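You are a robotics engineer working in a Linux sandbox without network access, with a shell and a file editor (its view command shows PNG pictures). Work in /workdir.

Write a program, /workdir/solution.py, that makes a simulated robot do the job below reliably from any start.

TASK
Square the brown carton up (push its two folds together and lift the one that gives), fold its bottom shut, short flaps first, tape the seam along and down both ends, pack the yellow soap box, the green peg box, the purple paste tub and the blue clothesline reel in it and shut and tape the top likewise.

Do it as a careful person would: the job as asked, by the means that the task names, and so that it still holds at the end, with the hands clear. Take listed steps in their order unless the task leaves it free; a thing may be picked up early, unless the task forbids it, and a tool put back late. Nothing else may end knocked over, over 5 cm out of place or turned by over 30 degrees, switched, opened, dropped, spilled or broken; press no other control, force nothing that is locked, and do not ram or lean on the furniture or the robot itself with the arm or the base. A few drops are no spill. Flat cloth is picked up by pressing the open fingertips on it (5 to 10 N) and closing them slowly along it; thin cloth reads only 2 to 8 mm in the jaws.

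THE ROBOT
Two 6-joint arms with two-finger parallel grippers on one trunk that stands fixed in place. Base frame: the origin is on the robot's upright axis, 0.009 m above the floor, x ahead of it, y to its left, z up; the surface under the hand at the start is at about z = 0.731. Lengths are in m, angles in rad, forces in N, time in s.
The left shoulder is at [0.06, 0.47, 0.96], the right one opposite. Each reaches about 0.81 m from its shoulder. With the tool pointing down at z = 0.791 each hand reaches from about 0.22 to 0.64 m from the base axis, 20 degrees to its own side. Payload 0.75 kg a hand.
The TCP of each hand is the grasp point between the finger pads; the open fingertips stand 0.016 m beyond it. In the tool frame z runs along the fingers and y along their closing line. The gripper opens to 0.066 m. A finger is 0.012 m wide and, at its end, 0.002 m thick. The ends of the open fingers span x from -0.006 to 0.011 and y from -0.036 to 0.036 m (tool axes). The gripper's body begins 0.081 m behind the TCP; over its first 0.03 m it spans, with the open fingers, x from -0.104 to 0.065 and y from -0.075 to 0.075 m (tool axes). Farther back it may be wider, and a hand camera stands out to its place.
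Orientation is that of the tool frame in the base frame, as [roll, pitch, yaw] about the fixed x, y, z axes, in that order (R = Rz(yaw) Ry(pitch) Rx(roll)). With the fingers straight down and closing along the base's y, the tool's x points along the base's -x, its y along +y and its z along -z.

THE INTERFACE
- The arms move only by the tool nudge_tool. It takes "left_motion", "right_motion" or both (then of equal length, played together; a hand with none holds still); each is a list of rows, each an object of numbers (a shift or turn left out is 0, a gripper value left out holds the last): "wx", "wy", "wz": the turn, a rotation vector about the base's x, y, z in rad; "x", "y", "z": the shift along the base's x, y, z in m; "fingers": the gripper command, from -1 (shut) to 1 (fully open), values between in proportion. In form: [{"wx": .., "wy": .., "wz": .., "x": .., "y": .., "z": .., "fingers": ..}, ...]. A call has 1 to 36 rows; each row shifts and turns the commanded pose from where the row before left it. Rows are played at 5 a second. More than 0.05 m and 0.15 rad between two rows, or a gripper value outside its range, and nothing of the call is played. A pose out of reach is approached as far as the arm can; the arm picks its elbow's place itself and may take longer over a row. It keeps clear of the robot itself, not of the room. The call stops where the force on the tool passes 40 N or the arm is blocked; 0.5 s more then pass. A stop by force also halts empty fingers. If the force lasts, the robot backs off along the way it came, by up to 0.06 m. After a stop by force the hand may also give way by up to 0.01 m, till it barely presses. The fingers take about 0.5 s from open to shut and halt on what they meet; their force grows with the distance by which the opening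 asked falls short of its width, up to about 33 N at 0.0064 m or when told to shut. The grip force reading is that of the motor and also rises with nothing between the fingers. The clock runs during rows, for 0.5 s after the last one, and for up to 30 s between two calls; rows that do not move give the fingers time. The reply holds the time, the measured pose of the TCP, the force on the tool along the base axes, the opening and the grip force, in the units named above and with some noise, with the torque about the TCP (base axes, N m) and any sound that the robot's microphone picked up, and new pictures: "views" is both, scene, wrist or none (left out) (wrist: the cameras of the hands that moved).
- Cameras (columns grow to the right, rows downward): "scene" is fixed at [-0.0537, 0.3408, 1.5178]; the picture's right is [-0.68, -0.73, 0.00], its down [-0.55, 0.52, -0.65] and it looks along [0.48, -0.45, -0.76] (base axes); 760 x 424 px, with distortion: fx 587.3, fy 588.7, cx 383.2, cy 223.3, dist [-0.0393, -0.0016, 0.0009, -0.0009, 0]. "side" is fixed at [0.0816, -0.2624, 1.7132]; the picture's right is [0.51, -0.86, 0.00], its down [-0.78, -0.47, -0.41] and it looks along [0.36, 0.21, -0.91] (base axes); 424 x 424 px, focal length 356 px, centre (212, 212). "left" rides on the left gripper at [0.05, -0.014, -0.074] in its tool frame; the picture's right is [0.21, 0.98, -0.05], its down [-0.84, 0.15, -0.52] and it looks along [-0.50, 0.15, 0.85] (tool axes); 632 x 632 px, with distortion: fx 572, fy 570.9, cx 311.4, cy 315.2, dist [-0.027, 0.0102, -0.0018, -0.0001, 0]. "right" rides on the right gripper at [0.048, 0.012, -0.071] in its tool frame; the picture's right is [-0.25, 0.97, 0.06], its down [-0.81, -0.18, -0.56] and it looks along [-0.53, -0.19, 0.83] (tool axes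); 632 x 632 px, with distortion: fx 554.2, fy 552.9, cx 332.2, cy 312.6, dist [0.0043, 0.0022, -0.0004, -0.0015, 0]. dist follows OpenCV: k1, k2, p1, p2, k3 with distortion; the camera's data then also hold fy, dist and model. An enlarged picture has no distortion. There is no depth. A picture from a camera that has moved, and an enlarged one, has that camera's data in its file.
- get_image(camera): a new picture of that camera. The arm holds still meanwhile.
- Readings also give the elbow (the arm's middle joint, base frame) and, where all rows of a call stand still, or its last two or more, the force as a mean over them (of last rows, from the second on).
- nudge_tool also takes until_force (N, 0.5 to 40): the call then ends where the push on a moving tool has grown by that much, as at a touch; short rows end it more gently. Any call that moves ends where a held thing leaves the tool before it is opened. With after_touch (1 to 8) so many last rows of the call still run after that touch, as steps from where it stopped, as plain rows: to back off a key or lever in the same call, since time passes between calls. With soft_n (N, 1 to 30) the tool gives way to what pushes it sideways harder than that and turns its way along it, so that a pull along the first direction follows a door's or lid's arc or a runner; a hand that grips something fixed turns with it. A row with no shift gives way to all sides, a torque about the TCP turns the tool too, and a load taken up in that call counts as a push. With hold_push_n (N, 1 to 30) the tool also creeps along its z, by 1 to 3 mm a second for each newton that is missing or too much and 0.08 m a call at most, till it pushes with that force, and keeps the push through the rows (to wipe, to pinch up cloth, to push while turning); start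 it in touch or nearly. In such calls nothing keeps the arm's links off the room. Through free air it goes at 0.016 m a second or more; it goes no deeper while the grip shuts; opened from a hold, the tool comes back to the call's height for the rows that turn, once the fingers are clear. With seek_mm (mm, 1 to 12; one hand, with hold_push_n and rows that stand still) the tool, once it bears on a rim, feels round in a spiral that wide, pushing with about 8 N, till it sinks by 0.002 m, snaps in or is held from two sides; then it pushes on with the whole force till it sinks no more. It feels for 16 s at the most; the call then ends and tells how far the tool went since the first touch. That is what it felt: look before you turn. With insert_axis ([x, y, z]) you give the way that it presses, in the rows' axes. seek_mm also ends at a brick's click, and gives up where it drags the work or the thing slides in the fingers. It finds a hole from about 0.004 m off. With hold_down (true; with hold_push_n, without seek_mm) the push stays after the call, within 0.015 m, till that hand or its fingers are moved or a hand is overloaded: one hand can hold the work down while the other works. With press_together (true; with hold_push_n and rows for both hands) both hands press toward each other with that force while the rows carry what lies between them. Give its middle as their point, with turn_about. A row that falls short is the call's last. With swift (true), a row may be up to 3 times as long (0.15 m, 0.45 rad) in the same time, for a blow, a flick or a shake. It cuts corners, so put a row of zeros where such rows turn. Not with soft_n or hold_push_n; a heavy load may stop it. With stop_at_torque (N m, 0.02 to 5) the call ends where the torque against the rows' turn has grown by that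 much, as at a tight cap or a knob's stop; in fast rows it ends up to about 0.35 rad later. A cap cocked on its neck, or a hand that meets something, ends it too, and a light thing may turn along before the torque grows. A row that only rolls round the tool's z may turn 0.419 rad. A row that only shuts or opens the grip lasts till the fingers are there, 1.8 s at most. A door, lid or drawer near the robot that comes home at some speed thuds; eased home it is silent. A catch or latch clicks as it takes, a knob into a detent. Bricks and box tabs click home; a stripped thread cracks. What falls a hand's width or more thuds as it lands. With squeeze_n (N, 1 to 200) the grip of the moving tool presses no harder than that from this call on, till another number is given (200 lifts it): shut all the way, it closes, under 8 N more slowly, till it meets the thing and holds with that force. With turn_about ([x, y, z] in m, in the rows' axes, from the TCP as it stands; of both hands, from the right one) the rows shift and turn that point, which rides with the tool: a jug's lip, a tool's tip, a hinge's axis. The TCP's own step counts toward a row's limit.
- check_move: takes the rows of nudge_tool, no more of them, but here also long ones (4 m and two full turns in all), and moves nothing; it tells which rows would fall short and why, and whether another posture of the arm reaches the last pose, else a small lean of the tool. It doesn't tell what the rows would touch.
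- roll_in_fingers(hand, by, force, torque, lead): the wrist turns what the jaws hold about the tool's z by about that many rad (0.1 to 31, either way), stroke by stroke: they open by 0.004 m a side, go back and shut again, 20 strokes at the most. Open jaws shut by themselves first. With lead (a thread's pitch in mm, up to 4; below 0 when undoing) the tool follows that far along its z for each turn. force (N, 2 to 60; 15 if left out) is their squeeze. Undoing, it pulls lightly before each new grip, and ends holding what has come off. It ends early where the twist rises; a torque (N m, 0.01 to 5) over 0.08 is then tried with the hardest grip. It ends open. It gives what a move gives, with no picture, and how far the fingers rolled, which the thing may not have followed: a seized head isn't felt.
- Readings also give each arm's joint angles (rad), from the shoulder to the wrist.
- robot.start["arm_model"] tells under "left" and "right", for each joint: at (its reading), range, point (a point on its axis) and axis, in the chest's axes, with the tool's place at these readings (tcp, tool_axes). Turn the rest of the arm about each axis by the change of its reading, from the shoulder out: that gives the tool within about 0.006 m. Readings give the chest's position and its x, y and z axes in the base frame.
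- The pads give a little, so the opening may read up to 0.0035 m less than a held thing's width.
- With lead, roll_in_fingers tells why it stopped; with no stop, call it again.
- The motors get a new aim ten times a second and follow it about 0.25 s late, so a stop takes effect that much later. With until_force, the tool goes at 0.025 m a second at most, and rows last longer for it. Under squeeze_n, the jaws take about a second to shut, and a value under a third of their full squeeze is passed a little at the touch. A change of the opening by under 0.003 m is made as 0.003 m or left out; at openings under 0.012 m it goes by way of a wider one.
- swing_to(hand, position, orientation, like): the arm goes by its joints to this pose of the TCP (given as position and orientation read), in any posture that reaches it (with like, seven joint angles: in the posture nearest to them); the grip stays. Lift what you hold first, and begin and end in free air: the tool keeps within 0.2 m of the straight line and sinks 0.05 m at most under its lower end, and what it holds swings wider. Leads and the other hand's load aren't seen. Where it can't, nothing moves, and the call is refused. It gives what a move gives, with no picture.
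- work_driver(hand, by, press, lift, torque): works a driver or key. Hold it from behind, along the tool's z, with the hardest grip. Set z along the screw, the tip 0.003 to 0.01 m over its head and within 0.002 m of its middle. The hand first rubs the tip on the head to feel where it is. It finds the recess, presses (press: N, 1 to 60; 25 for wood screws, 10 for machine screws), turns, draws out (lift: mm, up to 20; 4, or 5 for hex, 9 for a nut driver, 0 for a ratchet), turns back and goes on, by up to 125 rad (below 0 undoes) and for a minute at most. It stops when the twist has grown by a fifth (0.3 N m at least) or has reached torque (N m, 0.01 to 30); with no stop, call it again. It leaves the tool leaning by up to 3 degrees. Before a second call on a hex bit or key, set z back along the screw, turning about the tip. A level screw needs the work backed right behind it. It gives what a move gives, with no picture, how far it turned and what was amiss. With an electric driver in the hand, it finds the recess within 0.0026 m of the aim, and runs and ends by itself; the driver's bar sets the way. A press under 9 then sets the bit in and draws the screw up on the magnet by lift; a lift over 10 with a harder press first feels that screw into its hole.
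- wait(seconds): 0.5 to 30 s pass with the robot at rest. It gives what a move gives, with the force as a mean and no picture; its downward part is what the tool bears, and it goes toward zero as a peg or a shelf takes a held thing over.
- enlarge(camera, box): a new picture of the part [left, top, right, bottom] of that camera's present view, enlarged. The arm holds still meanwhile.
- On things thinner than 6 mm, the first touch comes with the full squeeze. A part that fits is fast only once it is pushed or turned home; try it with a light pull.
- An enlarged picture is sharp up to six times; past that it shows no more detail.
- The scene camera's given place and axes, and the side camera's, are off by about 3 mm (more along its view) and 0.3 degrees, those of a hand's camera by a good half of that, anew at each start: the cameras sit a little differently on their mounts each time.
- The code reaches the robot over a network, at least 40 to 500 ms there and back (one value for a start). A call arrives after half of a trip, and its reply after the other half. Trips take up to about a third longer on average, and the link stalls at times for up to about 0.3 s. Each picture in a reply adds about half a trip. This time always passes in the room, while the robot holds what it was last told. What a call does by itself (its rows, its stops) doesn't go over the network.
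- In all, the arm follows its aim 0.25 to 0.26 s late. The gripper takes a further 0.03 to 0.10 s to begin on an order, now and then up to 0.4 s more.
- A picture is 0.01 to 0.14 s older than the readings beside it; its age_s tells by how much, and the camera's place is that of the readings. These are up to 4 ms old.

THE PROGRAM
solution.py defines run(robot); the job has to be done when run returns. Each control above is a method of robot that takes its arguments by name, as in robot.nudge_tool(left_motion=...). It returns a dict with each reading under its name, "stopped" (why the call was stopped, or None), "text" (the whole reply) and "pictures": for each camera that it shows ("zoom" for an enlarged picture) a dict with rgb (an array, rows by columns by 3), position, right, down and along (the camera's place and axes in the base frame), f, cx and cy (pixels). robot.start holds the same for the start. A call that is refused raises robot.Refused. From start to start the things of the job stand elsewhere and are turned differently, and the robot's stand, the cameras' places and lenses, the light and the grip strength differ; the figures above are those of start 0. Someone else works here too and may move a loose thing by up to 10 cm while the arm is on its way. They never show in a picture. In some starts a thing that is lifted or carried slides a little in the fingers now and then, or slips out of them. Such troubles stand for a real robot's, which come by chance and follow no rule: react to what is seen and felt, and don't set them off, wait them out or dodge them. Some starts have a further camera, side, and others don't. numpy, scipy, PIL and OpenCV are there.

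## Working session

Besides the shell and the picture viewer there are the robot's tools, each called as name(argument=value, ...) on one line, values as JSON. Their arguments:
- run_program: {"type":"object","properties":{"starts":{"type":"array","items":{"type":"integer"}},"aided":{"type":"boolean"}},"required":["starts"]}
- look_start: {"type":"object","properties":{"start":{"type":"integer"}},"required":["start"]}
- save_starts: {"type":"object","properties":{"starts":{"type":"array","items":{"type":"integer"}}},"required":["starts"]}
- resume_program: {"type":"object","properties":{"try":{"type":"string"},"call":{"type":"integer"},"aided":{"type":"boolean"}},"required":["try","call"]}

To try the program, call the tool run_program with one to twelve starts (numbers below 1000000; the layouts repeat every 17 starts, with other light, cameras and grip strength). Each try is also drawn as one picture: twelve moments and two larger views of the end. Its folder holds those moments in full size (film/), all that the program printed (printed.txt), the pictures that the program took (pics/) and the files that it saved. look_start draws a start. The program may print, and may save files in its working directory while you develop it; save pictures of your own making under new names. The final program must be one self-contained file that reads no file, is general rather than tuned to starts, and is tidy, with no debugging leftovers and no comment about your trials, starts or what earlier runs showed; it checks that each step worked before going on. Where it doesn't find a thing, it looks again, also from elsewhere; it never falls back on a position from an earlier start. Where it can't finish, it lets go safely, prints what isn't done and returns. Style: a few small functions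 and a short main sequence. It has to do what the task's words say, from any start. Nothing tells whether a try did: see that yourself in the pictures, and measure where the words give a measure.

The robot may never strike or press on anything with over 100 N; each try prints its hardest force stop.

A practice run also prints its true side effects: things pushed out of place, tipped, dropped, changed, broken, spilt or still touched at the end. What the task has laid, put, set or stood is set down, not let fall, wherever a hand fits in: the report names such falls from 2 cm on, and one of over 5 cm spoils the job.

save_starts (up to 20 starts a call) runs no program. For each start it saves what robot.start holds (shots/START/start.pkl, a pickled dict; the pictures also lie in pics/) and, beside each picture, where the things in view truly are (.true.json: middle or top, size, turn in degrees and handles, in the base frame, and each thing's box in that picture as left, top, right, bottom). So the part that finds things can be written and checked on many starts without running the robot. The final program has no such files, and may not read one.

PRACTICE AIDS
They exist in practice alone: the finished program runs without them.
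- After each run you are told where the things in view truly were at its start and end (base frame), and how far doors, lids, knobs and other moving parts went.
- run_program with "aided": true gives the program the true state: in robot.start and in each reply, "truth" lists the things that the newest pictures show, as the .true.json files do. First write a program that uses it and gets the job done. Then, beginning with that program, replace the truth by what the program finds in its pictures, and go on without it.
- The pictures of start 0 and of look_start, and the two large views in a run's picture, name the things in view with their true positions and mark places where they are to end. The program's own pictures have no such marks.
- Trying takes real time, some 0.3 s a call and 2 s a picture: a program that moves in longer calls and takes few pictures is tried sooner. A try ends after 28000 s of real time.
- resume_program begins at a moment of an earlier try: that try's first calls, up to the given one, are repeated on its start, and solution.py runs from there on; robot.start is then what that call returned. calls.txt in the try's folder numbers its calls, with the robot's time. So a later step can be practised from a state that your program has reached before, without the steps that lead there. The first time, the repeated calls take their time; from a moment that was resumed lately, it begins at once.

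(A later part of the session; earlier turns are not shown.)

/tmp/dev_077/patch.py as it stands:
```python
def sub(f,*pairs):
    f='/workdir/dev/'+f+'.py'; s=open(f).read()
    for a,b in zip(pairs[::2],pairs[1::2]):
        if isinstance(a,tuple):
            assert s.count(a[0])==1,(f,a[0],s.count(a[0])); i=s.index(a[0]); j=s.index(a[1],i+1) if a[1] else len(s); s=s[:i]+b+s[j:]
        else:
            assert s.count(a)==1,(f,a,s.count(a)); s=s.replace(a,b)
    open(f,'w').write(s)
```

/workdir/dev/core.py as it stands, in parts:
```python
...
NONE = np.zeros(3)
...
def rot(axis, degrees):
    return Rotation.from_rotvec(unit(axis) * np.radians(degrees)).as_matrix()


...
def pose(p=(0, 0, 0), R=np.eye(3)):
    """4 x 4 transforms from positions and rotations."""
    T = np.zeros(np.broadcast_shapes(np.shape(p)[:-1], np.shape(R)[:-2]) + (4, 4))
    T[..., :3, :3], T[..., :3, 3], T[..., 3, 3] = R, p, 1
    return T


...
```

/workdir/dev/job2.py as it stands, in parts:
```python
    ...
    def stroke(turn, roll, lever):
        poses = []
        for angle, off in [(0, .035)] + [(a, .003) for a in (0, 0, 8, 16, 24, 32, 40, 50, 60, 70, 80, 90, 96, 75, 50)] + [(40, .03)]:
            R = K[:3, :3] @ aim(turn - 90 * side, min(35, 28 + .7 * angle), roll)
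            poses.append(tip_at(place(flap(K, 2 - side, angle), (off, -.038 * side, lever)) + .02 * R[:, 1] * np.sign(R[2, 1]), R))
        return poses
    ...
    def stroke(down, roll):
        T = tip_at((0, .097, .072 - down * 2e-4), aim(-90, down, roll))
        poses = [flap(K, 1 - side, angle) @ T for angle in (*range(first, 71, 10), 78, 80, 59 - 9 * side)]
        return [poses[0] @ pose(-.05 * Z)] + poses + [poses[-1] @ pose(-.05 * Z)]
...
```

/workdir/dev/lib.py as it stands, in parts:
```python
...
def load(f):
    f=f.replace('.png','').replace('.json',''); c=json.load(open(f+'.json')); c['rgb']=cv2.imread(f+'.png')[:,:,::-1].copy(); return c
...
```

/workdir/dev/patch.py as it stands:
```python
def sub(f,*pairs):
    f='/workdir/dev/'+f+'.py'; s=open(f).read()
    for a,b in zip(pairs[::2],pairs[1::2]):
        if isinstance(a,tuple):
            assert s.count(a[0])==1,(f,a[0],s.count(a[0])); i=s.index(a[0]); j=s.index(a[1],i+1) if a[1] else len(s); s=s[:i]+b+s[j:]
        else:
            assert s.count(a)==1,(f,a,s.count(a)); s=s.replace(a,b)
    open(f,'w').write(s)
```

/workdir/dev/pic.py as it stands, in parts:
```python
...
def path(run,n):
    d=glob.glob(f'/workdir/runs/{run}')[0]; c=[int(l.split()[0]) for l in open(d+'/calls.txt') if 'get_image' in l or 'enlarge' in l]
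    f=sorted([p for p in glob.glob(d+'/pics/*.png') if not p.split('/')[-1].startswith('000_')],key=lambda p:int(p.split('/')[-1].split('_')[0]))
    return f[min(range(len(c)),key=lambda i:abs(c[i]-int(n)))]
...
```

View /tmp/e1.png

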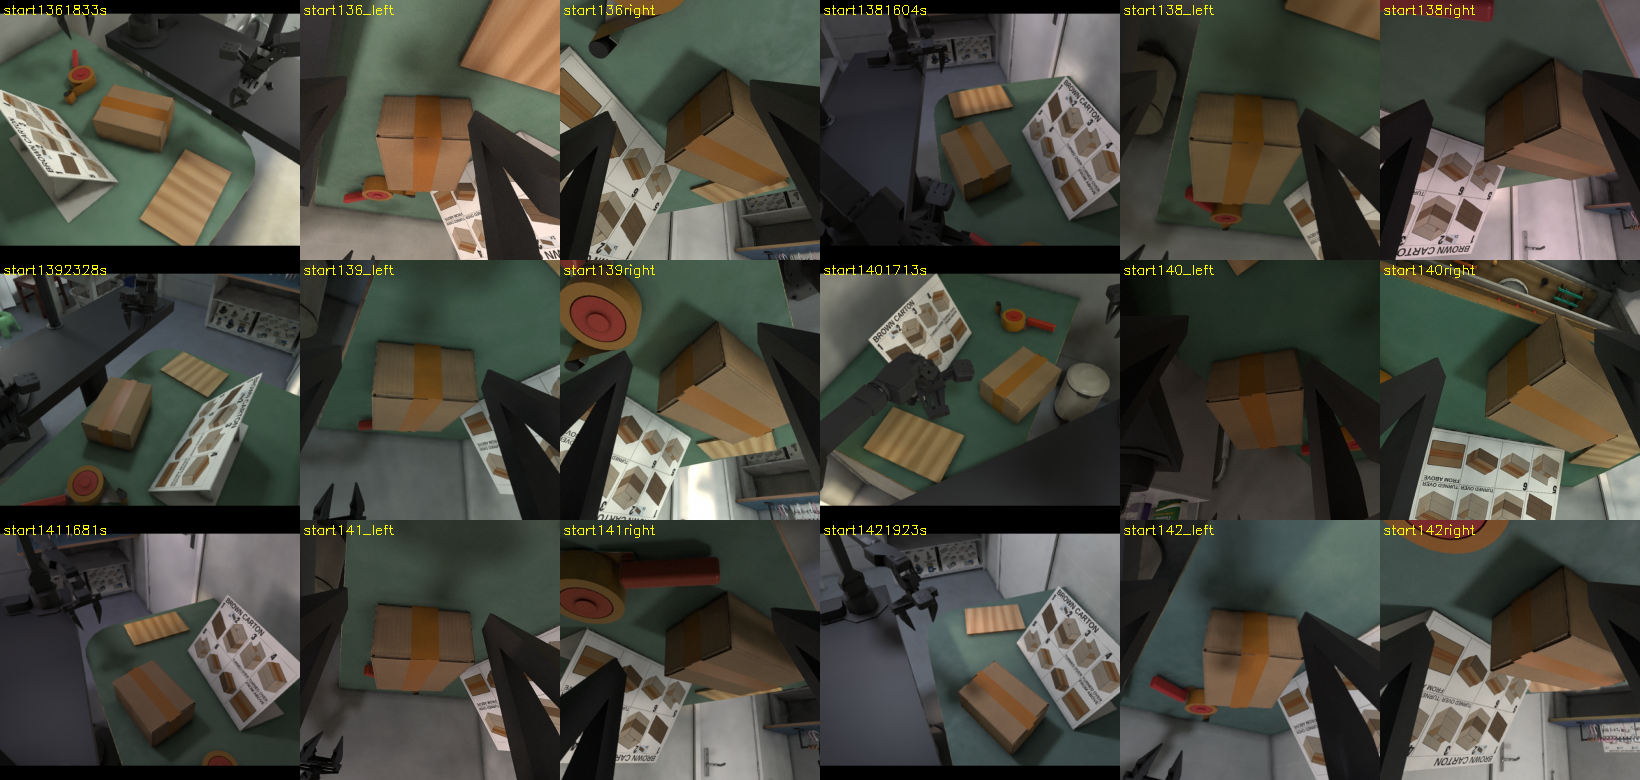

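View /tmp/e2.png

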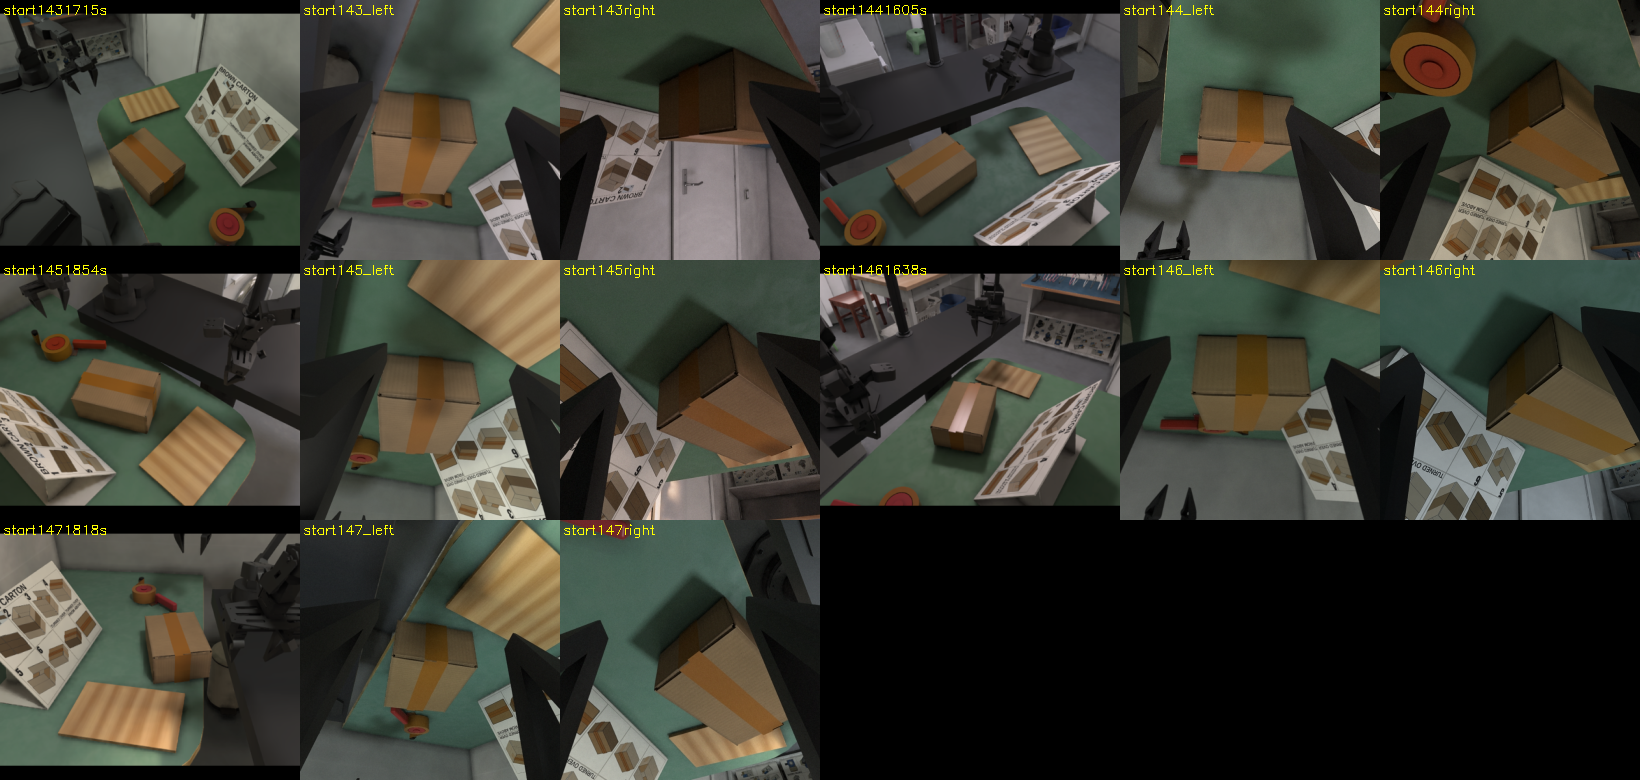

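```bash
cd /workdir && cat > dev/rends.py <<'E'
import sys,glob,os,cv2,numpy as np
ims=[]
for r in sys.argv[2:]:
    f=sorted(glob.glob(f'/workdir/runs/{r}/pics/*_right.png'),key=lambda f:int(os.path.basename(f).split('_')[0]))[-1]
    i=cv2.imread(f)[130:400,220:490].astype(float)/255
    i=np.clip((i/np.percentile(i,70))**.8*.8,0,1); i=(i*255).astype(np.uint8)
    cv2.putText(i,r[-8:],(3,14),0,.45,(0,255,255),1); ims.append(i)
while len(ims)%6: ims.append(np.zeros_like(ims[0]))
cv2.imwrite(sys.argv[1],np.vstack([np.hstack(ims[k:k+6]) for k in range(0,len(ims),6)]))
E
python3 dev/rends.py /tmp/e3.png 137_start{136,138,139,140,141,142,143,144,145,146,147}; grep -n "^ROLL\|^SURE\|^ON_TABLE" dev/*.py | grep -v "_1[0-9][0-9]" | head; sed -n '/^def gun_shape/,/^def [a-z_]*shape/p' dev/vision.py; sed -n '/^class Bench/,$p' dev/vision.py
```

```text
dev/lib.py:132:ROLLER=A(.2345,-.0335,0)
dev/steps.py:17:ROLLER=vec(.2345,-.0335,-.001)
dev/steps_old.py:51:ROLLER=vec(.2345,-.0335,-.001)
dev/vision.py:315:ROLL, ROLLER = vec(.1265, .026, 0), vec(.234, -.033, 0)
dev/vision.py:316:ON_TABLE = (.02, .02, .003, 0, 0, .1)
dev/vision.py:319:SURE = .5
def gun_shape():
    """The origin is amid the handle, x runs toward the roller, and z is up as the gun lies."""
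    handle = np.vstack([cuboid((-x, -y, -z), (x + .009, y, z)) for x, y, z in (.0575, .0075, .0135) + .003 * np.eye(3)])
    strip = np.array([(x, y, z) for x, y in ((.173, .052), (.224, -.04)) for z in (-.0245, .0245)])
    tape = [cylinder(*ROLL[:2], .0547, -.0245, .0245), strip, cylinder(*ROLLER[:2], .0125, -.0245, .0245)]
    return {'red': [handle, *(cylinder(*ROLL[:2], .0365, z, z + .001) for z in (-.0255, .0245))], 'red orange yellow': [handle] + tape}


def board_shape(length, width):
class Bench(Motion):
    """The robot with its cameras and with what it knows of the things on the table."""

    def __init__(self, robot):
        super().__init__(robot)
        self.first = {camera: View(camera, picture) for camera, picture in robot.start['pictures'].items()}
        self.fixed = [camera for camera in self.first if camera not in HANDS]
        self.mounts = {hand: inv(self.reading(hand)) @ self.first[hand].T for hand in HANDS}
        self.errors = {camera: np.zeros(6) for camera in self.first}
        self.things, self.walls, self.table, self.edge = {}, [], None, None
        self.outcomes = []  # how the carton may stand if the present step goes wrong
        for view in self.first.values():
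            self.register(view)

    def register(self, view):
        view.given = self.joints(view.camera) - self.arms[view.camera].offset if view.camera in HANDS else view.T
        self.locate(view)
        view.hide([arm.balls(self.joints(hand), self.width(hand)) for hand, arm in self.arms.items()])
        view.blocks = self.screens()
        return view

    def screens(self):
        """The blocks of each thing that may hide another."""
        return {name: list(thing.blocks(False)) for name, thing in self.things.items() if name not in ('board', 'leaflet')}

    def locate(self, view):
        """Puts a view's camera where it truly was, as far as the robot's errors are known."""
        error = twist(self.errors[view.camera])
        if view.camera in HANDS:
            arm = self.arms[view.camera]
            view.T = arm.tool(view.given + arm.offset) @ self.mounts[view.camera] @ error
        else:
            view.T = pose(view.given[:3, 3]) @ error @ pose(R=view.given[:3, :3])

    def view(self, camera, thing=None):
        """A new picture; that of a fixed camera is enlarged round the thing."""
        if thing and camera in self.fixed:
            uv = self.first[camera].project(thing.corners())
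            margin = 50 if thing.hand else 20
            box = np.clip([uv.min(0) - margin, uv.max(0) + margin], 0, self.first[camera].hidden.shape[::-1]).astype(int)
            if np.ptp(box, axis=0).min() > 30:
                picture = self.call('enlarge', camera=camera, box=box.ravel().tolist())['pictures']['zoom']
                return self.register(View(camera, picture))
        return self.register(View(camera, self.call('get_image', camera=camera)['pictures'][camera]))

    def views(self, thing, enlarged=True):
        """New pictures from the fixed cameras and from the hands' cameras that face the thing."""
        for held in filter(lambda t: t.hand, self.things.values()):
            held.T = self.measured(held.hand) @ inv(held.grip)
        shares = {hand: np.mean(unit(place(inv(self.measured(hand) @ self.mounts[hand]), thing.corners()))[:, 2] > .85) for hand in HANDS}
        hands = [hand for hand in HANDS if hand == thing.hand or shares[hand] > (0 if thing.is_overturned() else .2)]
        return [self.view(camera, enlarged and thing) for camera in self.fixed + hands]

    def room(self, *but):
        """The obstacles: the table, the wall, the robot's shelf and the things not held; what is named may be touched."""
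        blocks = [block(np.eye(4), (0, -1.2, .5), (1.5, 1.2, self.table - .01 * ('table' in but))),
                  block(pose(SHELF_EDGE), (-.5, -.6, -.06), (0, .6, 0))]
        for name, thing in self.things.items():
            if name == 'leaflet':
                blocks.append(block(thing.T @ pose(R=rot(Y, 28.7)), (0, -.21, 0), (.03, .21, .3)))
            elif name not in but and not thing.hand:
                blocks += thing.blocks(name != 'gun')
        return blocks + self.walls

    def map_table(self, views):
        """Finds the table's edge from its colour and from the things on it; its right end touches a wall."""
        grid = np.insert(np.dstack(np.mgrid[.1:1.1:.01, -1.2:.6:.01]), 2, self.table, 2)
        bare = sum(sample(view.evidence('table'), view.project(grid)) for view in views) > 0
        points = [grid[ndimage.binary_opening(bare, iterations=3)]] + [thing.corners() for thing in self.things.values()]
        self.edge = cv2.convexHull(np.float32(np.vstack(points)[:, :2]))
        corners, ahead = cv2.approxPolyDP(self.edge, .015, True)[:, 0], self.things['leaflet'].T[:2, 0]
        start, (x, y) = max(zip(corners, np.roll(corners, -1, 0) - corners), key=lambda side: side[1] @ ahead - .8 * norm(side[1]))
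        self.walls = [block(pose((*start, 0), turn_about(Z, np.arctan2(y, x))), (-.6, -.3, 0), (1, 0, 2))]

    def within(self, points):
        """How far the points are within the table's edge."""
        corners = self.edge[:, 0]
        inward = unit((np.roll(corners, -1, 0) - corners) @ [[0, 1], [-1, 0]])
        return ((points[:, None, :2] - corners) * inward).sum(2).min(1)

    def peril(self, points):
        """How bad a fall from these points would be: the worse the higher, and the nearer to the table's edge."""
        height = np.maximum(points[:, 2] - self.table, 0)
        return .4 * height + 2 / (1 + np.exp(self.within(points) / (.02 + .12 * height)))

    def crowding(self, thing, enough, overhang=0, but=()):
        """The cost of a thing's standing over the table's edge or near to something else."""
        corners = thing.corners()
        points = np.vstack([corners + s / 4 * (np.roll(corners, n, 0) - corners) for s, n in product(range(4), (1, 2, 4))])
        inside = self.within(corners).min()
        return 300 * (max(0, -inside - overhang) + max(0, enough - block_distance(points, self.room(thing.name, *but)[1:]).min()))

    def best_place(self, thing, places, costs, limit=np.inf):
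        """Of (cost, pose) pairs, the pose of the thing at which the sum of what `costs` yields is least."""
        now, best = thing.T, (limit, None)
        for total, thing.T in sorted(places, key=lambda p: p[0]):
            terms = costs(thing.T)
            while total < best[0] and (term := next(terms, None)) is not None:
                total += term
            best = min(best, (total, thing.T), key=lambda b: b[0])
        if best[1] is not None: thing.T = best[1]; print('   place', thing.name[:6], (thing.T[:2, 3] * 1e3).round(), round(np.degrees(np.arctan2(thing.T[1, 0], thing.T[0, 0]))), round(best[0], 1), np.round(list(costs(thing.T)), 1))  # dev
        thing.T = now
        if best[1] is None:
            raise Failed(f'there is no place for the {thing.name}')
        return best[1]

    def rate(self, hand, candidates, opening, but=('carton',), enough=.01):
        """The cost of the best of the strokes."""
        return self.choose(hand, candidates, self.room(*but), opening, None, enough)[0]

    def can(self, hand, candidates, opening, thing, spare=.003):
        """Whether the best of the strokes on a thing is in fair reach and runs into nothing else."""
        cost, _, path = self.choose(hand, candidates, self.room(thing.name), opening, None, .004)
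        return cost < 6 and gap(self.arms[hand].balls(path, opening), self.room(thing.name)[1:]).min() > spare

    def go(self, hand, candidates, opening=None, but=('carton',), enough=.01, other=None):
        """Takes a hand to the start of the best stroke, which may touch the things named in `but`; gives the stroke."""
        _, stroke, path = self.choose(hand, candidates, self.room(*but), opening, other, enough)
        if path is None:
            raise Failed(f'the {hand} hand cannot reach its work')
        idle = self.arms[HANDS[hand == 'left']]
        if not (idle.mass or idle.push.any()) and apart(self.arms[hand].balls(path), self.other(hand)).min() < .015:
            import traceback; print('   park', idle.name, round(1e3 * apart(self.arms[hand].balls(path), self.other(hand)).min()), *[f.name for f in traceback.extract_stack()[-4:-2]])  # dev
            self.park(idle.name)
        if opening not in (None, self.arms[hand].opening):
            self.grip({hand: opening})
        self.travel(hand, path[0], self.room(), self.peril)
        return stroke

    def park(self, hand):
        """Takes a hand out of the way, to its own side."""
        side = self.arms[hand].side
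        places = [(0, [pose((x, .42 * side, 1.05), aim(-20 * side, 70))]) for x in (.3, .36)]
        self.travel(hand, self.choose(hand, places, self.room())[2][0], self.room())

    def onward(self, hand, candidates):
        """The best of the strokes on the carton that the hand can go straight on to."""
        stroke = self.choose(hand, candidates, self.room('carton'), enough=.01, from_here=True)[1]
        if stroke is None:
            raise Failed(f'the {hand} hand cannot reach its work')
        return stroke

    def approach(self, hand, thing, strokes, opening):
        """Goes to the start of one of the strokes() on a thing, and again if the thing is then seen elsewhere."""
        for _ in range(4):
            stroke, before = self.go(hand, strokes(), opening, (thing.name,), .003), thing.T
            try:
                if self.look(thing) < .01:
                    return list(thing.T @ inv(before) @ stroke)
            except Failed:
                self.find(hand, thing, .14, range(-45, 46, 9))
        raise Failed(f'the {thing.name} does not stay in its place')

    def drag(self, hand, thing, spot, end, force):
        """Sets the fingertips on or behind a thing, at a spot given in its frame, and draws them to the point `end`."""
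        def strokes():
            start = place(thing.T, spot)
            way = (start + .05 * Z, *np.linspace(start, end, 4), end + .05 * Z)
            return [((90 - down) / 10, [tip_at(p, aim(-self.arms[hand].side * azimuth, down)) for p in way])
                    for azimuth, down in product((0, 25, 50, 90), (90, 75, 60, 45, 35))]

        stroke = self.approach(hand, thing, strokes, 0)
        self.follow({hand: stroke[1:-1]}, 8, .03, -force * Z)
        self.move({hand: stroke[-1:]}, .05, push={hand: NONE})
        thing.T = pose(end - place(thing.T, spot)) @ thing.T
        self.discover(thing, self.views(thing, False), .08, range(-30, 31, 6))
        self.look(thing)

    def watch(self, hand, thing, turn=0, roll=0, down=50, distance=.4):
        """Takes a hand to where its camera sees the thing and where it hides little of it from the fixed cameras."""
        arm, corners, candidates = self.arms[hand], thing.corners(), []
        x, y, _ = corners.mean(0) - arm.shoulder
        screens = [screen for name, blocks in self.screens().items() if name != thing.name for screen in blocks]
        for more_turn, more_down, nearer in product((0, -20, 20, -40, 40), (0, -15, 15, -30), (0, .08, -.08)):
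            R = aim(np.degrees(np.arctan2(y, x)) + turn + more_turn, down + more_down, roll + 90)
            T = pose(corners.mean(0), R) @ pose((nearer - distance) * Z, rot(X, -2)) @ inv(self.mounts[hand])
            q = arm.postures(T)[0]
            if not np.isnan(q).any():
                eyes = [self.first[camera].T[:3, 3] for camera in self.fixed]
                hidden = np.mean([covers(arm.balls(q), eye, corners - eye) for eye in eyes])
                hidden += screened(place(T, self.mounts[hand][:3, 3]), corners, screens).mean()
                candidates.append((abs(more_turn) / 40 + abs(more_down) / 40 + abs(nearer) * 5 + 4 * hidden, [T]))
        self.go(hand, candidates, .066, (), .04, self.other(hand))

    def calibrate(self, views):
        """Finds the joints' offsets and the cameras' true places from views of the flat carton."""
        def cameras(values):
            values = values.reshape(-1, 6)
            self.errors = dict(zip(self.errors, values[2:]))
            for arm, offset in zip(self.arms.values(), values):
                arm.q, arm.offset = arm.q + offset - arm.offset, offset
            for view in [*views, *self.first.values()]:
                self.locate(view)

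        spread = [(.01, .01, .006, 0, 0, .03) + (0,) * 6] + 2 * [(.01, .01, .01, .025, .025, .025)]
        spread += [np.repeat((.0017, .003) if camera in HANDS else (.004, .005), 3) for camera in self.errors]
        return self.things['carton'].fit(views, np.concatenate(spread), .06, cameras)

    def discover(self, thing, views, radius, turns, forms=()):
        """Searches the views for a thing on the table; gives the share of its outline that is confirmed."""
        thing.search(views, radius, turns, np.clip(np.ptp(thing.corners(), axis=0).max() / 25, .008, .015))
        self.things[thing.name] = thing
        return thing.fit(views, ON_TABLE + forms)

    def find(self, hand, thing, radius, turns, forms=()):
        """Looks for a thing from one place after another."""
        centre, form = thing.T, thing.form
        for turn, down in ((0, 65), (40, 50), (-40, 50)):
            self.watch(hand, thing, turn, down=down)
            if self.discover(thing, self.views(thing, False), radius, turns, forms) > SURE:
                return
            thing.T, thing.form = centre, form
        raise Failed(f'the {thing.name} is not to be seen')

    def look(self, thing, forms=(), spread=ON_TABLE):
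        """Sees anew where a thing is, also if it has been moved; gives how far it is from where it was expected."""
        def fitted():
            return thing.fit(self.views(thing), spread + forms, .03), thing.T, thing.form

        before, expected = (SURE, thing.T, thing.form), thing.corners()
        seen = [before, fitted()]
        if seen[1][0] < .7:
            _, thing.T, thing.form = before
            self.discover(thing, self.views(thing, False), .12, range(-30, 31, 10), tuple(3 * vec(*forms)))
            seen.append(fitted())
        sure, thing.T, thing.form = max(seen, key=lambda s: s[0])
        if sure == SURE:
            raise Failed(f'the {thing.name} is not as expected')
        return norm(thing.corners() - expected, axis=1).mean()

    def carry(self, hand, thing, mass, mass_at=NONE):
        """Makes the thing that a hand has shut on that hand's load."""
        thing.hand, thing.grip = hand, inv(thing.T) @ self.measured(hand)
        self.arms[hand].mass, self.arms[hand].mass_at = mass, place(inv(thing.grip), mass_at)

    def check_grip(self, thing, push_at=NONE, guesses=()):
        """Sees how a thing lies in the fingers; gives the tool's pose in its frame, less the arm's present error."""
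        def cameras(values):
            errors.append(tool @ twist(values) @ inv(tool))
            for view in filter(lambda v: v.camera != arm.name, views):
                self.locate(view)
                view.T = inv(errors[-1]) @ view.T

        def fitted(grip):
            thing.T, thing.grip = tool @ inv(grip), grip
            return thing.fit(views, np.r_[IN_HAND, 0 * thing.form, OF_HAND], .03, cameras), thing.T, errors[-1]

        arm, errors = self.arms[thing.hand], []
        if self.width(thing.hand) < .012:
            raise Failed(f'the {thing.name} is not in the hand')
        views, tool = self.views(thing), self.measured(thing.hand)
        for view in views:
            view.hidden &= view.camera != arm.name or thing.name in GOODS
        _, thing.T, error = max(map(fitted, (thing.grip, *guesses)), key=lambda seen: seen[0])
        thing.q = _  # dev
        thing.grip, corners = inv(thing.T) @ tool, thing.corners()
        plates = [place(thing.T @ T, cuboid(-half, half)) for T, half in SCREENS.get(thing.name, ())]
        arm.load = np.insert(place(inv(tool), np.vstack([corners[::len(corners) // 50 * 2 + 1], *plates])), 3, .003, 1)
        arm.push_at, thing.T = place(inv(thing.grip), push_at), error @ thing.T
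        return inv(thing.T) @ tool

    def release(self, thing, opening, height):
        """Lets go of a thing, which comes to stand at the given height."""
        arm = self.arms[thing.hand]
        thing.T, thing.hand = level(arm.tool() @ inv(thing.grip), height), None
        arm.load, arm.mass, arm.push, arm.push_at = np.zeros((0, 4)), 0., NONE, .016 * Z
        self.grip({arm.name: min(opening, .066)}, squeeze_n=200)
```

View /tmp/e3.png

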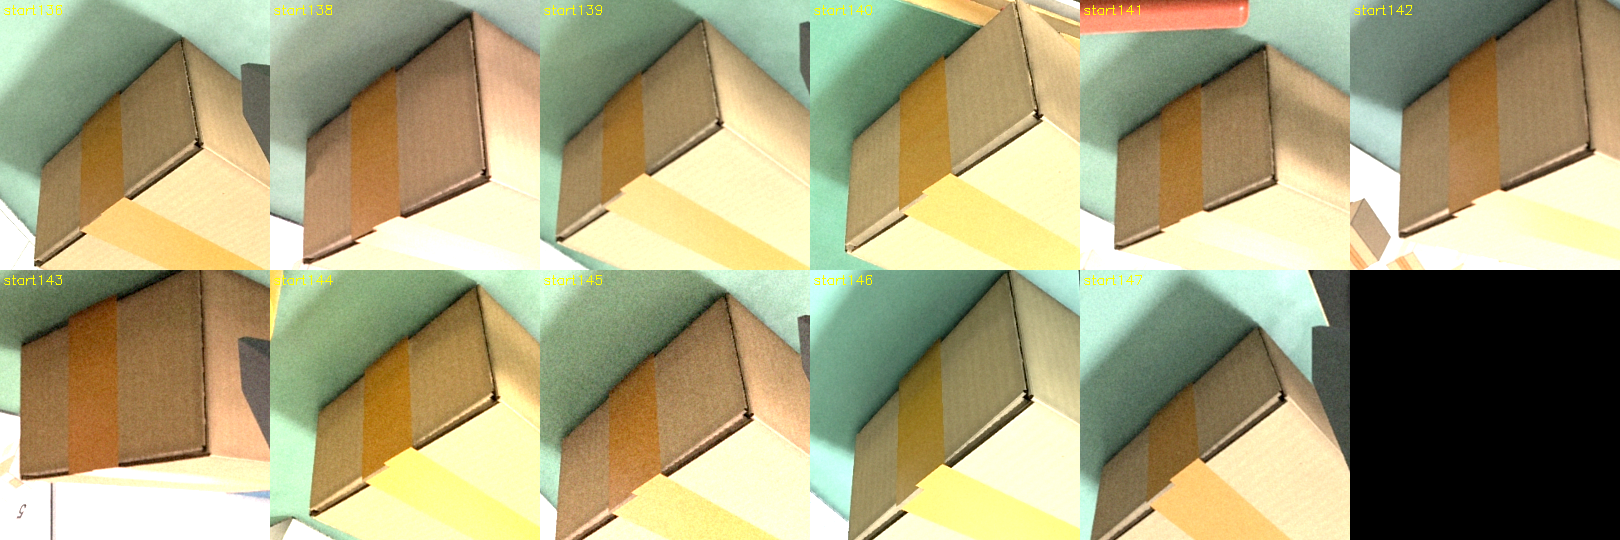

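```bash
cd /workdir/dev && cp job2.py job2_137.py && cat > p.py <<'E'
from patch import sub
sub('job2', '''"""Looks for the gun anywhere on the table, lying on either face or standing on either edge."""''',
 '''"""Looks for the gun anywhere on the table, lying on either face or standing on any of its three edges."""''',
 "rests = np.eye(3), rot(Y, -3.5) @ rot(X, 180), rot(Y, -21) @ rot(X, -90), rot(Y, -7) @ rot(X, 90)",
 "rests = [rot(Y, pitch) @ rot(X, bank) for pitch, bank in ((0, 0), (-3.5, 180), (-21, -90), (49, -90), (-7, 90))]",
 '''"""The fingers take the top of the roll and tip the gun beyond its balance, to that side of its z."""''',
 '''"""The fingers, clear of the handle, take the top of the roll and tip the gun beyond its balance, to that side of its z."""''',
 "    return [(abs(pitch) / 40, stroke(pitch, sign)) for pitch, sign in product((0, 25, -25, 45, -45), (1, -1))]",
 "    return [(abs(pitch) / 40, stroke(pitch, sign)) for pitch, sign in product((0, 25, -25, 45, -45), (1, -1))\n            if G[2, 0] > 0 or rot(across, pitch)[:, 2] @ G[:3, 0] > -.5]")
E
python3 p.py; diff job2_137.py job2.py; grep -n "is_overturned" -A4 vision.py | head -40; sed -n '/    def search/,/^    def [a-z]*(/p' vision.py; cd ..; dev/stub 4 8 0
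```

```text
232c232
<     """The fingers take the top of the roll and tip the gun beyond its balance, to that side of its z."""
---
>     """The fingers, clear of the handle, take the top of the roll and tip the gun beyond its balance, to that side of its z."""
240c240,241
<     return [(abs(pitch) / 40, stroke(pitch, sign)) for pitch, sign in product((0, 25, -25, 45, -45), (1, -1))]
---
>     return [(abs(pitch) / 40, stroke(pitch, sign)) for pitch, sign in product((0, 25, -25, 45, -45), (1, -1))
>             if G[2, 0] > 0 or rot(across, pitch)[:, 2] @ G[:3, 0] > -.5]
251c252
<     """Looks for the gun anywhere on the table, lying on either face or standing on either edge."""
---
>     """Looks for the gun anywhere on the table, lying on either face or standing on any of its three edges."""
257c258
<     rests = np.eye(3), rot(Y, -3.5) @ rot(X, 180), rot(Y, -21) @ rot(X, -90), rot(Y, -7) @ rot(X, 90)
---
>     rests = [rot(Y, pitch) @ rot(X, bank) for pitch, bank in ((0, 0), (-3.5, 180), (-21, -90), (49, -90), (-7, 90))]
152:    def is_overturned(self):
153-        """Such a thing may lie askew, and its underside shades its colours."""
154-        return self.T[2, 2] < -.5
155-
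156-    def layers(self, change=None):
--
181:        shade = vec(.012, .012, 0) * self.is_overturned()
182-        return Outline(view, solids, screens + [(self.T @ T, half + shade) for T, half in SCREENS.get(self.name, ())])
183-
184-    def clues(self, views):
185-        rivals = [solid for rival in self.rivals for solid in rival.solids()]
--
220:        spread[3:5] += .08 * self.is_overturned()
221-        scales, clues = np.diag(spread)[spread > 0], self.clues(views)
222-        x = np.zeros(len(scales))
223-
224-        def arrange(x):
--
372:        hands = [hand for hand in HANDS if hand == thing.hand or shares[hand] > (0 if thing.is_overturned() else .2)]
373-        return [self.view(camera, enlarged and thing) for camera in self.fixed + hands]
374-
375-    def room(self, *but):
376-        """The obstacles: the table, the wall, the robot's shelf and the things not held; what is named may be touched."""
    def search(self, views, radius, turns, margin):
        """Shifts and turns the thing on the table to where its outline best parts its colours from the others."""
        steps = np.arange(-radius, radius + 1e-6, margin)
        shifts = np.array([(x, y, 0) for x in steps for y in steps])
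        clues, options = self.clues(views), []
        for turn in np.radians(turns):
            layers, score = self.layers(np.r_[0, 0, 0, 0, 0, turn, 0 * self.form]), -.1 * norm(shifts, axis=1)
            for view, colours, evidence in clues:
                line = self.outline(view, layers[colours], False)
                few = slice(None, None, len(line.uv) // 50 + 1)
                points = shifts[:, None] + line.points(layers[colours])[few]
                out = margin * line.normals[few] @ view.T[:3, :2].T
                inner, outer = (sample(evidence, view.project(points + s * out)) for s in (-1, 1))
                score = score + (2 * inner - outer).sum(1) / max(len(out), 25)
            options.append((score.max(), *shifts[score.argmax()], 0, 0, turn))
        self.T = self.changed(np.r_[max(options)[1:], 0 * self.form])[0]

    def fit(self, views, spread, reach=.02, cameras=None):
```

run_program(starts=[137], aided=true)

```text
start 137: the program ran to its end; ended at 594 s after 276 calls; force stops 0; side effects: parcel back bottom is still touched; parcel front bottom is still touched; picture: runs/138_start137/film.png
truly, at the start (base frame, m): brown carton middle [0.456, -0.069, 0.745], turned -94.0 degrees; yellow soap box middle [0.467, 0.218, 0.772], turned -117.0 degrees; brown carton inside top [0.412, -0.065, 0.832], turned -94.0 degrees; green peg box middle [0.539, 0.202, 0.774], turned 79.0 degrees; purple paste tub middle [0.64, 0.15, 0.775], turned 51.0 degrees; blue clothesline reel middle [0.657, 0.239, 0.774], turned 52.0 degrees; goods board middle [0.554, 0.219, 0.749], turned -96.0 degrees; brown carton left bottom flap middle [0.369, -0.027, 0.752], turned to 0.0 degrees (shut 90.0, open 0.0); brown carton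 front bottom flap middle [0.363, -0.062, 0.745], turned to 0.0 degrees (shut 90.0, open 0.0); brown carton back bottom flap middle [0.35, -0.231, 0.755], turned to 0.0 degrees (shut 90.0, open 0.0); brown carton left wall middle [0.459, -0.034, 0.752], turned to 2.0 degrees (shut 90.0, open 0.0); brown carton right bottom flap middle [0.351, -0.267, 0.748], turned to -0.0 degrees (shut 90.0, open 0.0); brown carton back wall middle [0.444, -0.238, 0.755], turned to 178.0 degrees (shut 90.0, open 0.0); brown carton left top flap middle [0.548, -0.04, 0.752], turned to 0.0 degrees (shut 90.0, open 0.0); brown carton right wall middle [0.441, -0.273, 0.748], turned to 2.0 degrees (shut 90.0, open 0.0); brown carton front top flap middle [0.55, -0.076, 0.745], turned to 0.0 degrees (shut 90.0, open 0.0)
truly, at the end (base frame, m): brown carton middle [0.284, -0.273, 0.88], turned -73.0 degrees; yellow soap box middle [0.467, 0.218, 0.772], turned -117.0 degrees; brown carton inside top [0.366, -0.247, 0.925], turned -73.0 degrees; green peg box middle [0.539, 0.202, 0.774], turned 79.0 degrees; purple paste tub middle [0.64, 0.15, 0.775], turned 51.0 degrees; blue clothesline reel middle [0.657, 0.239, 0.774], turned 52.0 degrees; brown carton left bottom flap middle [0.343, -0.175, 0.926], turned to 90.0 degrees (shut 90.0, open 0.0); brown carton left wall middle [0.333, -0.134, 0.879], turned to 87.7 degrees (shut 90.0, open 0.0); brown carton right wall middle [0.403, -0.367, 0.881], turned to 87.7 degrees (shut 90.0, open 0.0); brown carton right bottom flap middle [0.392, -0.325, 0.924], turned to 94.4 degrees (shut 90.0, open 0.0); brown carton front bottom flap middle [0.325, -0.26, 0.93], turned to 90.3 degrees (shut 90.0, open 0.0); brown carton back bottom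 flap middle [0.41, -0.241, 0.931], turned to 90.3 degrees (shut 90.0, open 0.0); brown carton back wall middle [0.452, -0.229, 0.881], turned to 92.3 degrees (shut 90.0, open 0.0); brown carton left top flap middle [0.333, -0.135, 0.789], turned to 0.0 degrees (shut 90.0, open 0.0); brown carton front top flap middle [0.285, -0.273, 0.786], turned to 1.3 degrees (shut 90.0, open 0.0); brown carton back top flap middle [0.452, -0.229, 0.787], turned to -0.0 degrees (shut 90.0, open 0.0)
truly, parts that move: brown carton left bottom flap turns from 90 (shut) to 0 (open) degrees: 0 at the start, 0 to 100.3 on the way, 90 at the end; brown carton front bottom flap turns from 90 (shut) to 0 (open) degrees: 0 at the start, 0 to 90.3 on the way, 90.3 at the end; brown carton back bottom flap turns from 90 (shut) to 0 (open) degrees: 0 at the start, -9.9 to 90.3 on the way, 90.3 at the end; brown carton left wall turns from 90 (shut) to 0 (open) degrees: 2 at the start, 2 to 135 on the way, 87.7 at the end; brown carton right bottom flap turns from 90 (shut) to 0 (open) degrees: -0 at the start, -0 to 154.5 on the way, 94.4 at the end; brown carton back wall turns from 90 (shut) to 0 (open) degrees: 178 at the start, 45 to 178 on the way, 92.3 at the end; brown carton left top flap turns from 90 (shut) to 0 (open) degrees: 0 at the start, 0 to 0 on the way, 0 at the end; brown carton right wall turns from 90 (shut) to 0 (open) degrees: 2 at the start, 2 to 135 on the way, 87.7 at the end
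```

```bash
cd /workdir/dev && python3 - <<'E'
import glob,pickle,sys
sys.path.insert(0,'/workdir/dev')
import log
from job3 import *
for f in glob.glob('/workdir/runs/138_start137/st/*.pkl'):
    first,b=pickle.load(open(f,'rb'))
    if first==4:
        g=b.things['gun']; g.home=g.T.copy(); print(g.T[:3,3], b.things['leaflet'].T[:3,3]); a=b.arms['left']; a.holds_seam=False; a.push=NONE
        b.things['carton'].T=pose((.338,-.243,b.things['carton'].T[2,3]),rot(Z,14))
        pickle.dump((b,),open('/tmp/dump/137_start137_374.pkl','wb'))
E
cd ..; dev/stub 5 8 0 "('137_start137_374',4)"
```

```text
[ 0.518 -0.583  0.772] [ 0.668 -0.127  0.746]
```

resume_program(try="137_start137", call=374, aided=true)

```text
start 137: the program ran to its end; ended at 1146 s after 153 calls; force stops 0; side effects: none; picture: runs/139_start137/film.png
truly, at the start (base frame, m): brown carton middle [0.456, -0.069, 0.745], turned -94.0 degrees; yellow soap box middle [0.467, 0.218, 0.772], turned -117.0 degrees; brown carton inside top [0.412, -0.065, 0.832], turned -94.0 degrees; green peg box middle [0.539, 0.202, 0.774], turned 79.0 degrees; purple paste tub middle [0.64, 0.15, 0.775], turned 51.0 degrees; blue clothesline reel middle [0.657, 0.239, 0.774], turned 52.0 degrees; goods board middle [0.554, 0.219, 0.749], turned -96.0 degrees; brown carton left bottom flap middle [0.369, -0.027, 0.752], turned to 0.0 degrees (shut 90.0, open 0.0); brown carton front bottom flap middle [0.363, -0.062, 0.745], turned to 0.0 degrees (shut 90.0, open 0.0); brown carton back bottom flap middle [0.35, -0.231, 0.755], turned to 0.0 degrees (shut 90.0, open 0.0); brown carton left wall middle [0.459, -0.034, 0.752], turned to 2.0 degrees (shut 90.0, open 0.0); brown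 carton right bottom flap middle [0.351, -0.267, 0.748], turned to -0.0 degrees (shut 90.0, open 0.0); brown carton back wall middle [0.444, -0.238, 0.755], turned to 178.0 degrees (shut 90.0, open 0.0); brown carton left top flap middle [0.548, -0.04, 0.752], turned to 0.0 degrees (shut 90.0, open 0.0); brown carton right wall middle [0.441, -0.273, 0.748], turned to 2.0 degrees (shut 90.0, open 0.0); brown carton front top flap middle [0.55, -0.076, 0.745], turned to 0.0 degrees (shut 90.0, open 0.0)
truly, at the end (base frame, m): brown carton middle [0.255, -0.263, 0.875], turned -76.0 degrees; yellow soap box middle [0.467, 0.218, 0.772], turned -117.0 degrees; brown carton inside top [0.338, -0.243, 0.922], turned -76.0 degrees; green peg box middle [0.539, 0.202, 0.774], turned 79.0 degrees; purple paste tub middle [0.64, 0.15, 0.775], turned 51.0 degrees; blue clothesline reel middle [0.657, 0.239, 0.774], turned 52.0 degrees; brown carton left wall middle [0.311, -0.127, 0.877], turned to 87.8 degrees (shut 90.0, open 0.0); brown carton left bottom flap middle [0.319, -0.17, 0.924], turned to 90.0 degrees (shut 90.0, open 0.0); brown carton front bottom flap middle [0.296, -0.253, 0.927], turned to 89.9 degrees (shut 90.0, open 0.0); brown carton right wall middle [0.37, -0.364, 0.878], turned to 87.8 degrees (shut 90.0, open 0.0); brown carton left top flap middle [0.314, -0.128, 0.787], turned to 1.0 degrees (shut 90.0, open 0.0); brown carton right bottom flap middle [0.359, -0.322, 0.922], turned to 93.4 degrees (shut 90.0, open 0.0); brown carton back bottom flap middle [0.382, -0.238, 0.929], turned to 90.3 degrees (shut 90.0, open 0.0); brown carton back wall middle [0.425, -0.228, 0.88], turned to 92.2 degrees (shut 90.0, open 0.0); brown carton right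 top flap middle [0.372, -0.363, 0.788], turned to 0.6 degrees (shut 90.0, open 0.0); brown carton front top flap middle [0.259, -0.263, 0.781], turned to 1.4 degrees (shut 90.0, open 0.0)
truly, parts that move: brown carton left bottom flap turns from 90 (shut) to 0 (open) degrees: 0 at the start, 0 to 102.8 on the way, 90 at the end; brown carton front bottom flap turns from 90 (shut) to 0 (open) degrees: 0 at the start, 0 to 90 on the way, 89.9 at the end; brown carton back bottom flap turns from 90 (shut) to 0 (open) degrees: 0 at the start, -10.3 to 90.3 on the way, 90.3 at the end; brown carton left wall turns from 90 (shut) to 0 (open) degrees: 2 at the start, 2 to 135 on the way, 87.8 at the end; brown carton right bottom flap turns from 90 (shut) to 0 (open) degrees: -0 at the start, -0 to 153 on the way, 93.4 at the end; brown carton back wall turns from 90 (shut) to 0 (open) degrees: 178 at the start, 45 to 178 on the way, 92.2 at the end; brown carton left top flap turns from 90 (shut) to 0 (open) degrees: 0 at the start, 0 to 5.7 on the way, 1 at the end; brown carton right wall turns from 90 (shut) to 0 (open) degrees: 2 at the start, 2 to 135 on the way, 87.8 at the end
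!! 337 the gun is not to be seen ['tape_bottom:646', 'tape:536', 'take_gun:368', 'right_gun:343', 'slide_gun:332', 'drag:483', 'approach:472', 'find:534']
```

```bash
cd /workdir && cut -c1-190 runs/139_start137/log.txt; ls runs/139_start137/*.jpg | tr '\n' ' '
```

```text
   place gun [ 568. -633.] 70 1.9 [0.  0.8 0.8]
   286 look carton q0.79 (337 -245)14 err (-2 0 0) r(-0 2 0) -1/-2 91/90 90/90 90/90 -0/93
   taped 1.0
   295 found 0.68 up[-1.  0.] gun q0.00 (729 -392)77 err (209 193 136)(285 -67 -67)
   300 found 0.78 up[-1.  0.] gun q0.19 (727 -395)78 err (-2 2 -1)(-3 1 -3)
   place gun [ 637. -395.] -12 13.7 [ 1.7  0.  12. ]
   305 look gun q0.77 (746 -392)77 err (12 1 8)(-15 3 -11)
   309 look gun q0.74 (763 -394)76 err (11 -1 7)(-10 3 -10)
   319 look gun q0.48 (763 -394)76 err (155 -37 136)(46 -8 -111)
!! 337 the gun is not to be seen ['tape_bottom:646', 'tape:536', 'take_gun:368', 'right_gun:343', 'slide_gun:332', 'drag:483', 'approach:472', 'find:534']
   place gun [ 568. -633.] 70 2.1 [0.  1.  0.8]
   347 look carton q0.80 (337 -245)14 err (-2 0 0) r(-0 2 0) -1/-2 91/90 90/90 89/90 -1/93
   taped 1.0
   356 found 0.80 up[-1.  0.] gun q0.66 (605 -356)-104 err (-3 1 0)(-4 4 2)
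   361 found 0.79 up[-1.  0.] gun q0.67 (605 -355)-104 err (-3 2 0)(-4 4 3)
   366 look gun q0.87 (606 -356)-104 err (-2 1 1)(-3 3 4)
   377 found 0.94 up[0. 1.] gun q0.54 (580 -418)-33 err (-0 2 -0)(-0 4 -0)
   382 found 0.89 up[0. 1.] gun q0.54 (579 -420)-33 err (-1 -0 -1)(-2 1 -1)
   388 look gun q0.90 (579 -418)-33 err (-1 2 1)(-2 2 1)
   399 held(42 -0 -0)a29 w22 gun q0.72 (593 -439)-61 err (-4 17 -8)(2 -14 -4)
   403 held(47 1 -8)a37 w22 gun q0.73 (594 -453)-57 err (-3 3 -1)(-6 7 -4)
   409 held(45 1 -10)a35 w22 gun q0.89 (598 -509)93 err (-1 4 -1)(-1 7 3)
   418 look gun q0.83 (568 -631)69 err (-3 5 1)(-2 4 1)
   425 look carton q0.79 (337 -245)14 err (-2 0 -0) r(-0 2 0) -1/-2 91/90 90/90 89/90 -2/93
   taped 1.0
== 429 done: taping the bottom
runs/139_start137/look286.jpg runs/139_start137/look295.jpg runs/139_start137/look300.jpg runs/139_start137/look305.jpg runs/139_start137/look309.jpg runs/139_start137/look319.jpg runs/139_start137/look347.jpg runs/139_start137/look356.jpg runs/139_start137/look361.jpg runs/139_start137/look366.jpg runs/139_start137/look377.jpg runs/139_start137/look382.jpg runs/139_start137/look388.jpg runs/139_start137/look399.jpg runs/139_start137/look403.jpg runs/139_start137/look409.jpg runs/139_start137/look418.jpg runs/139_start137/look425.jpg 
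```

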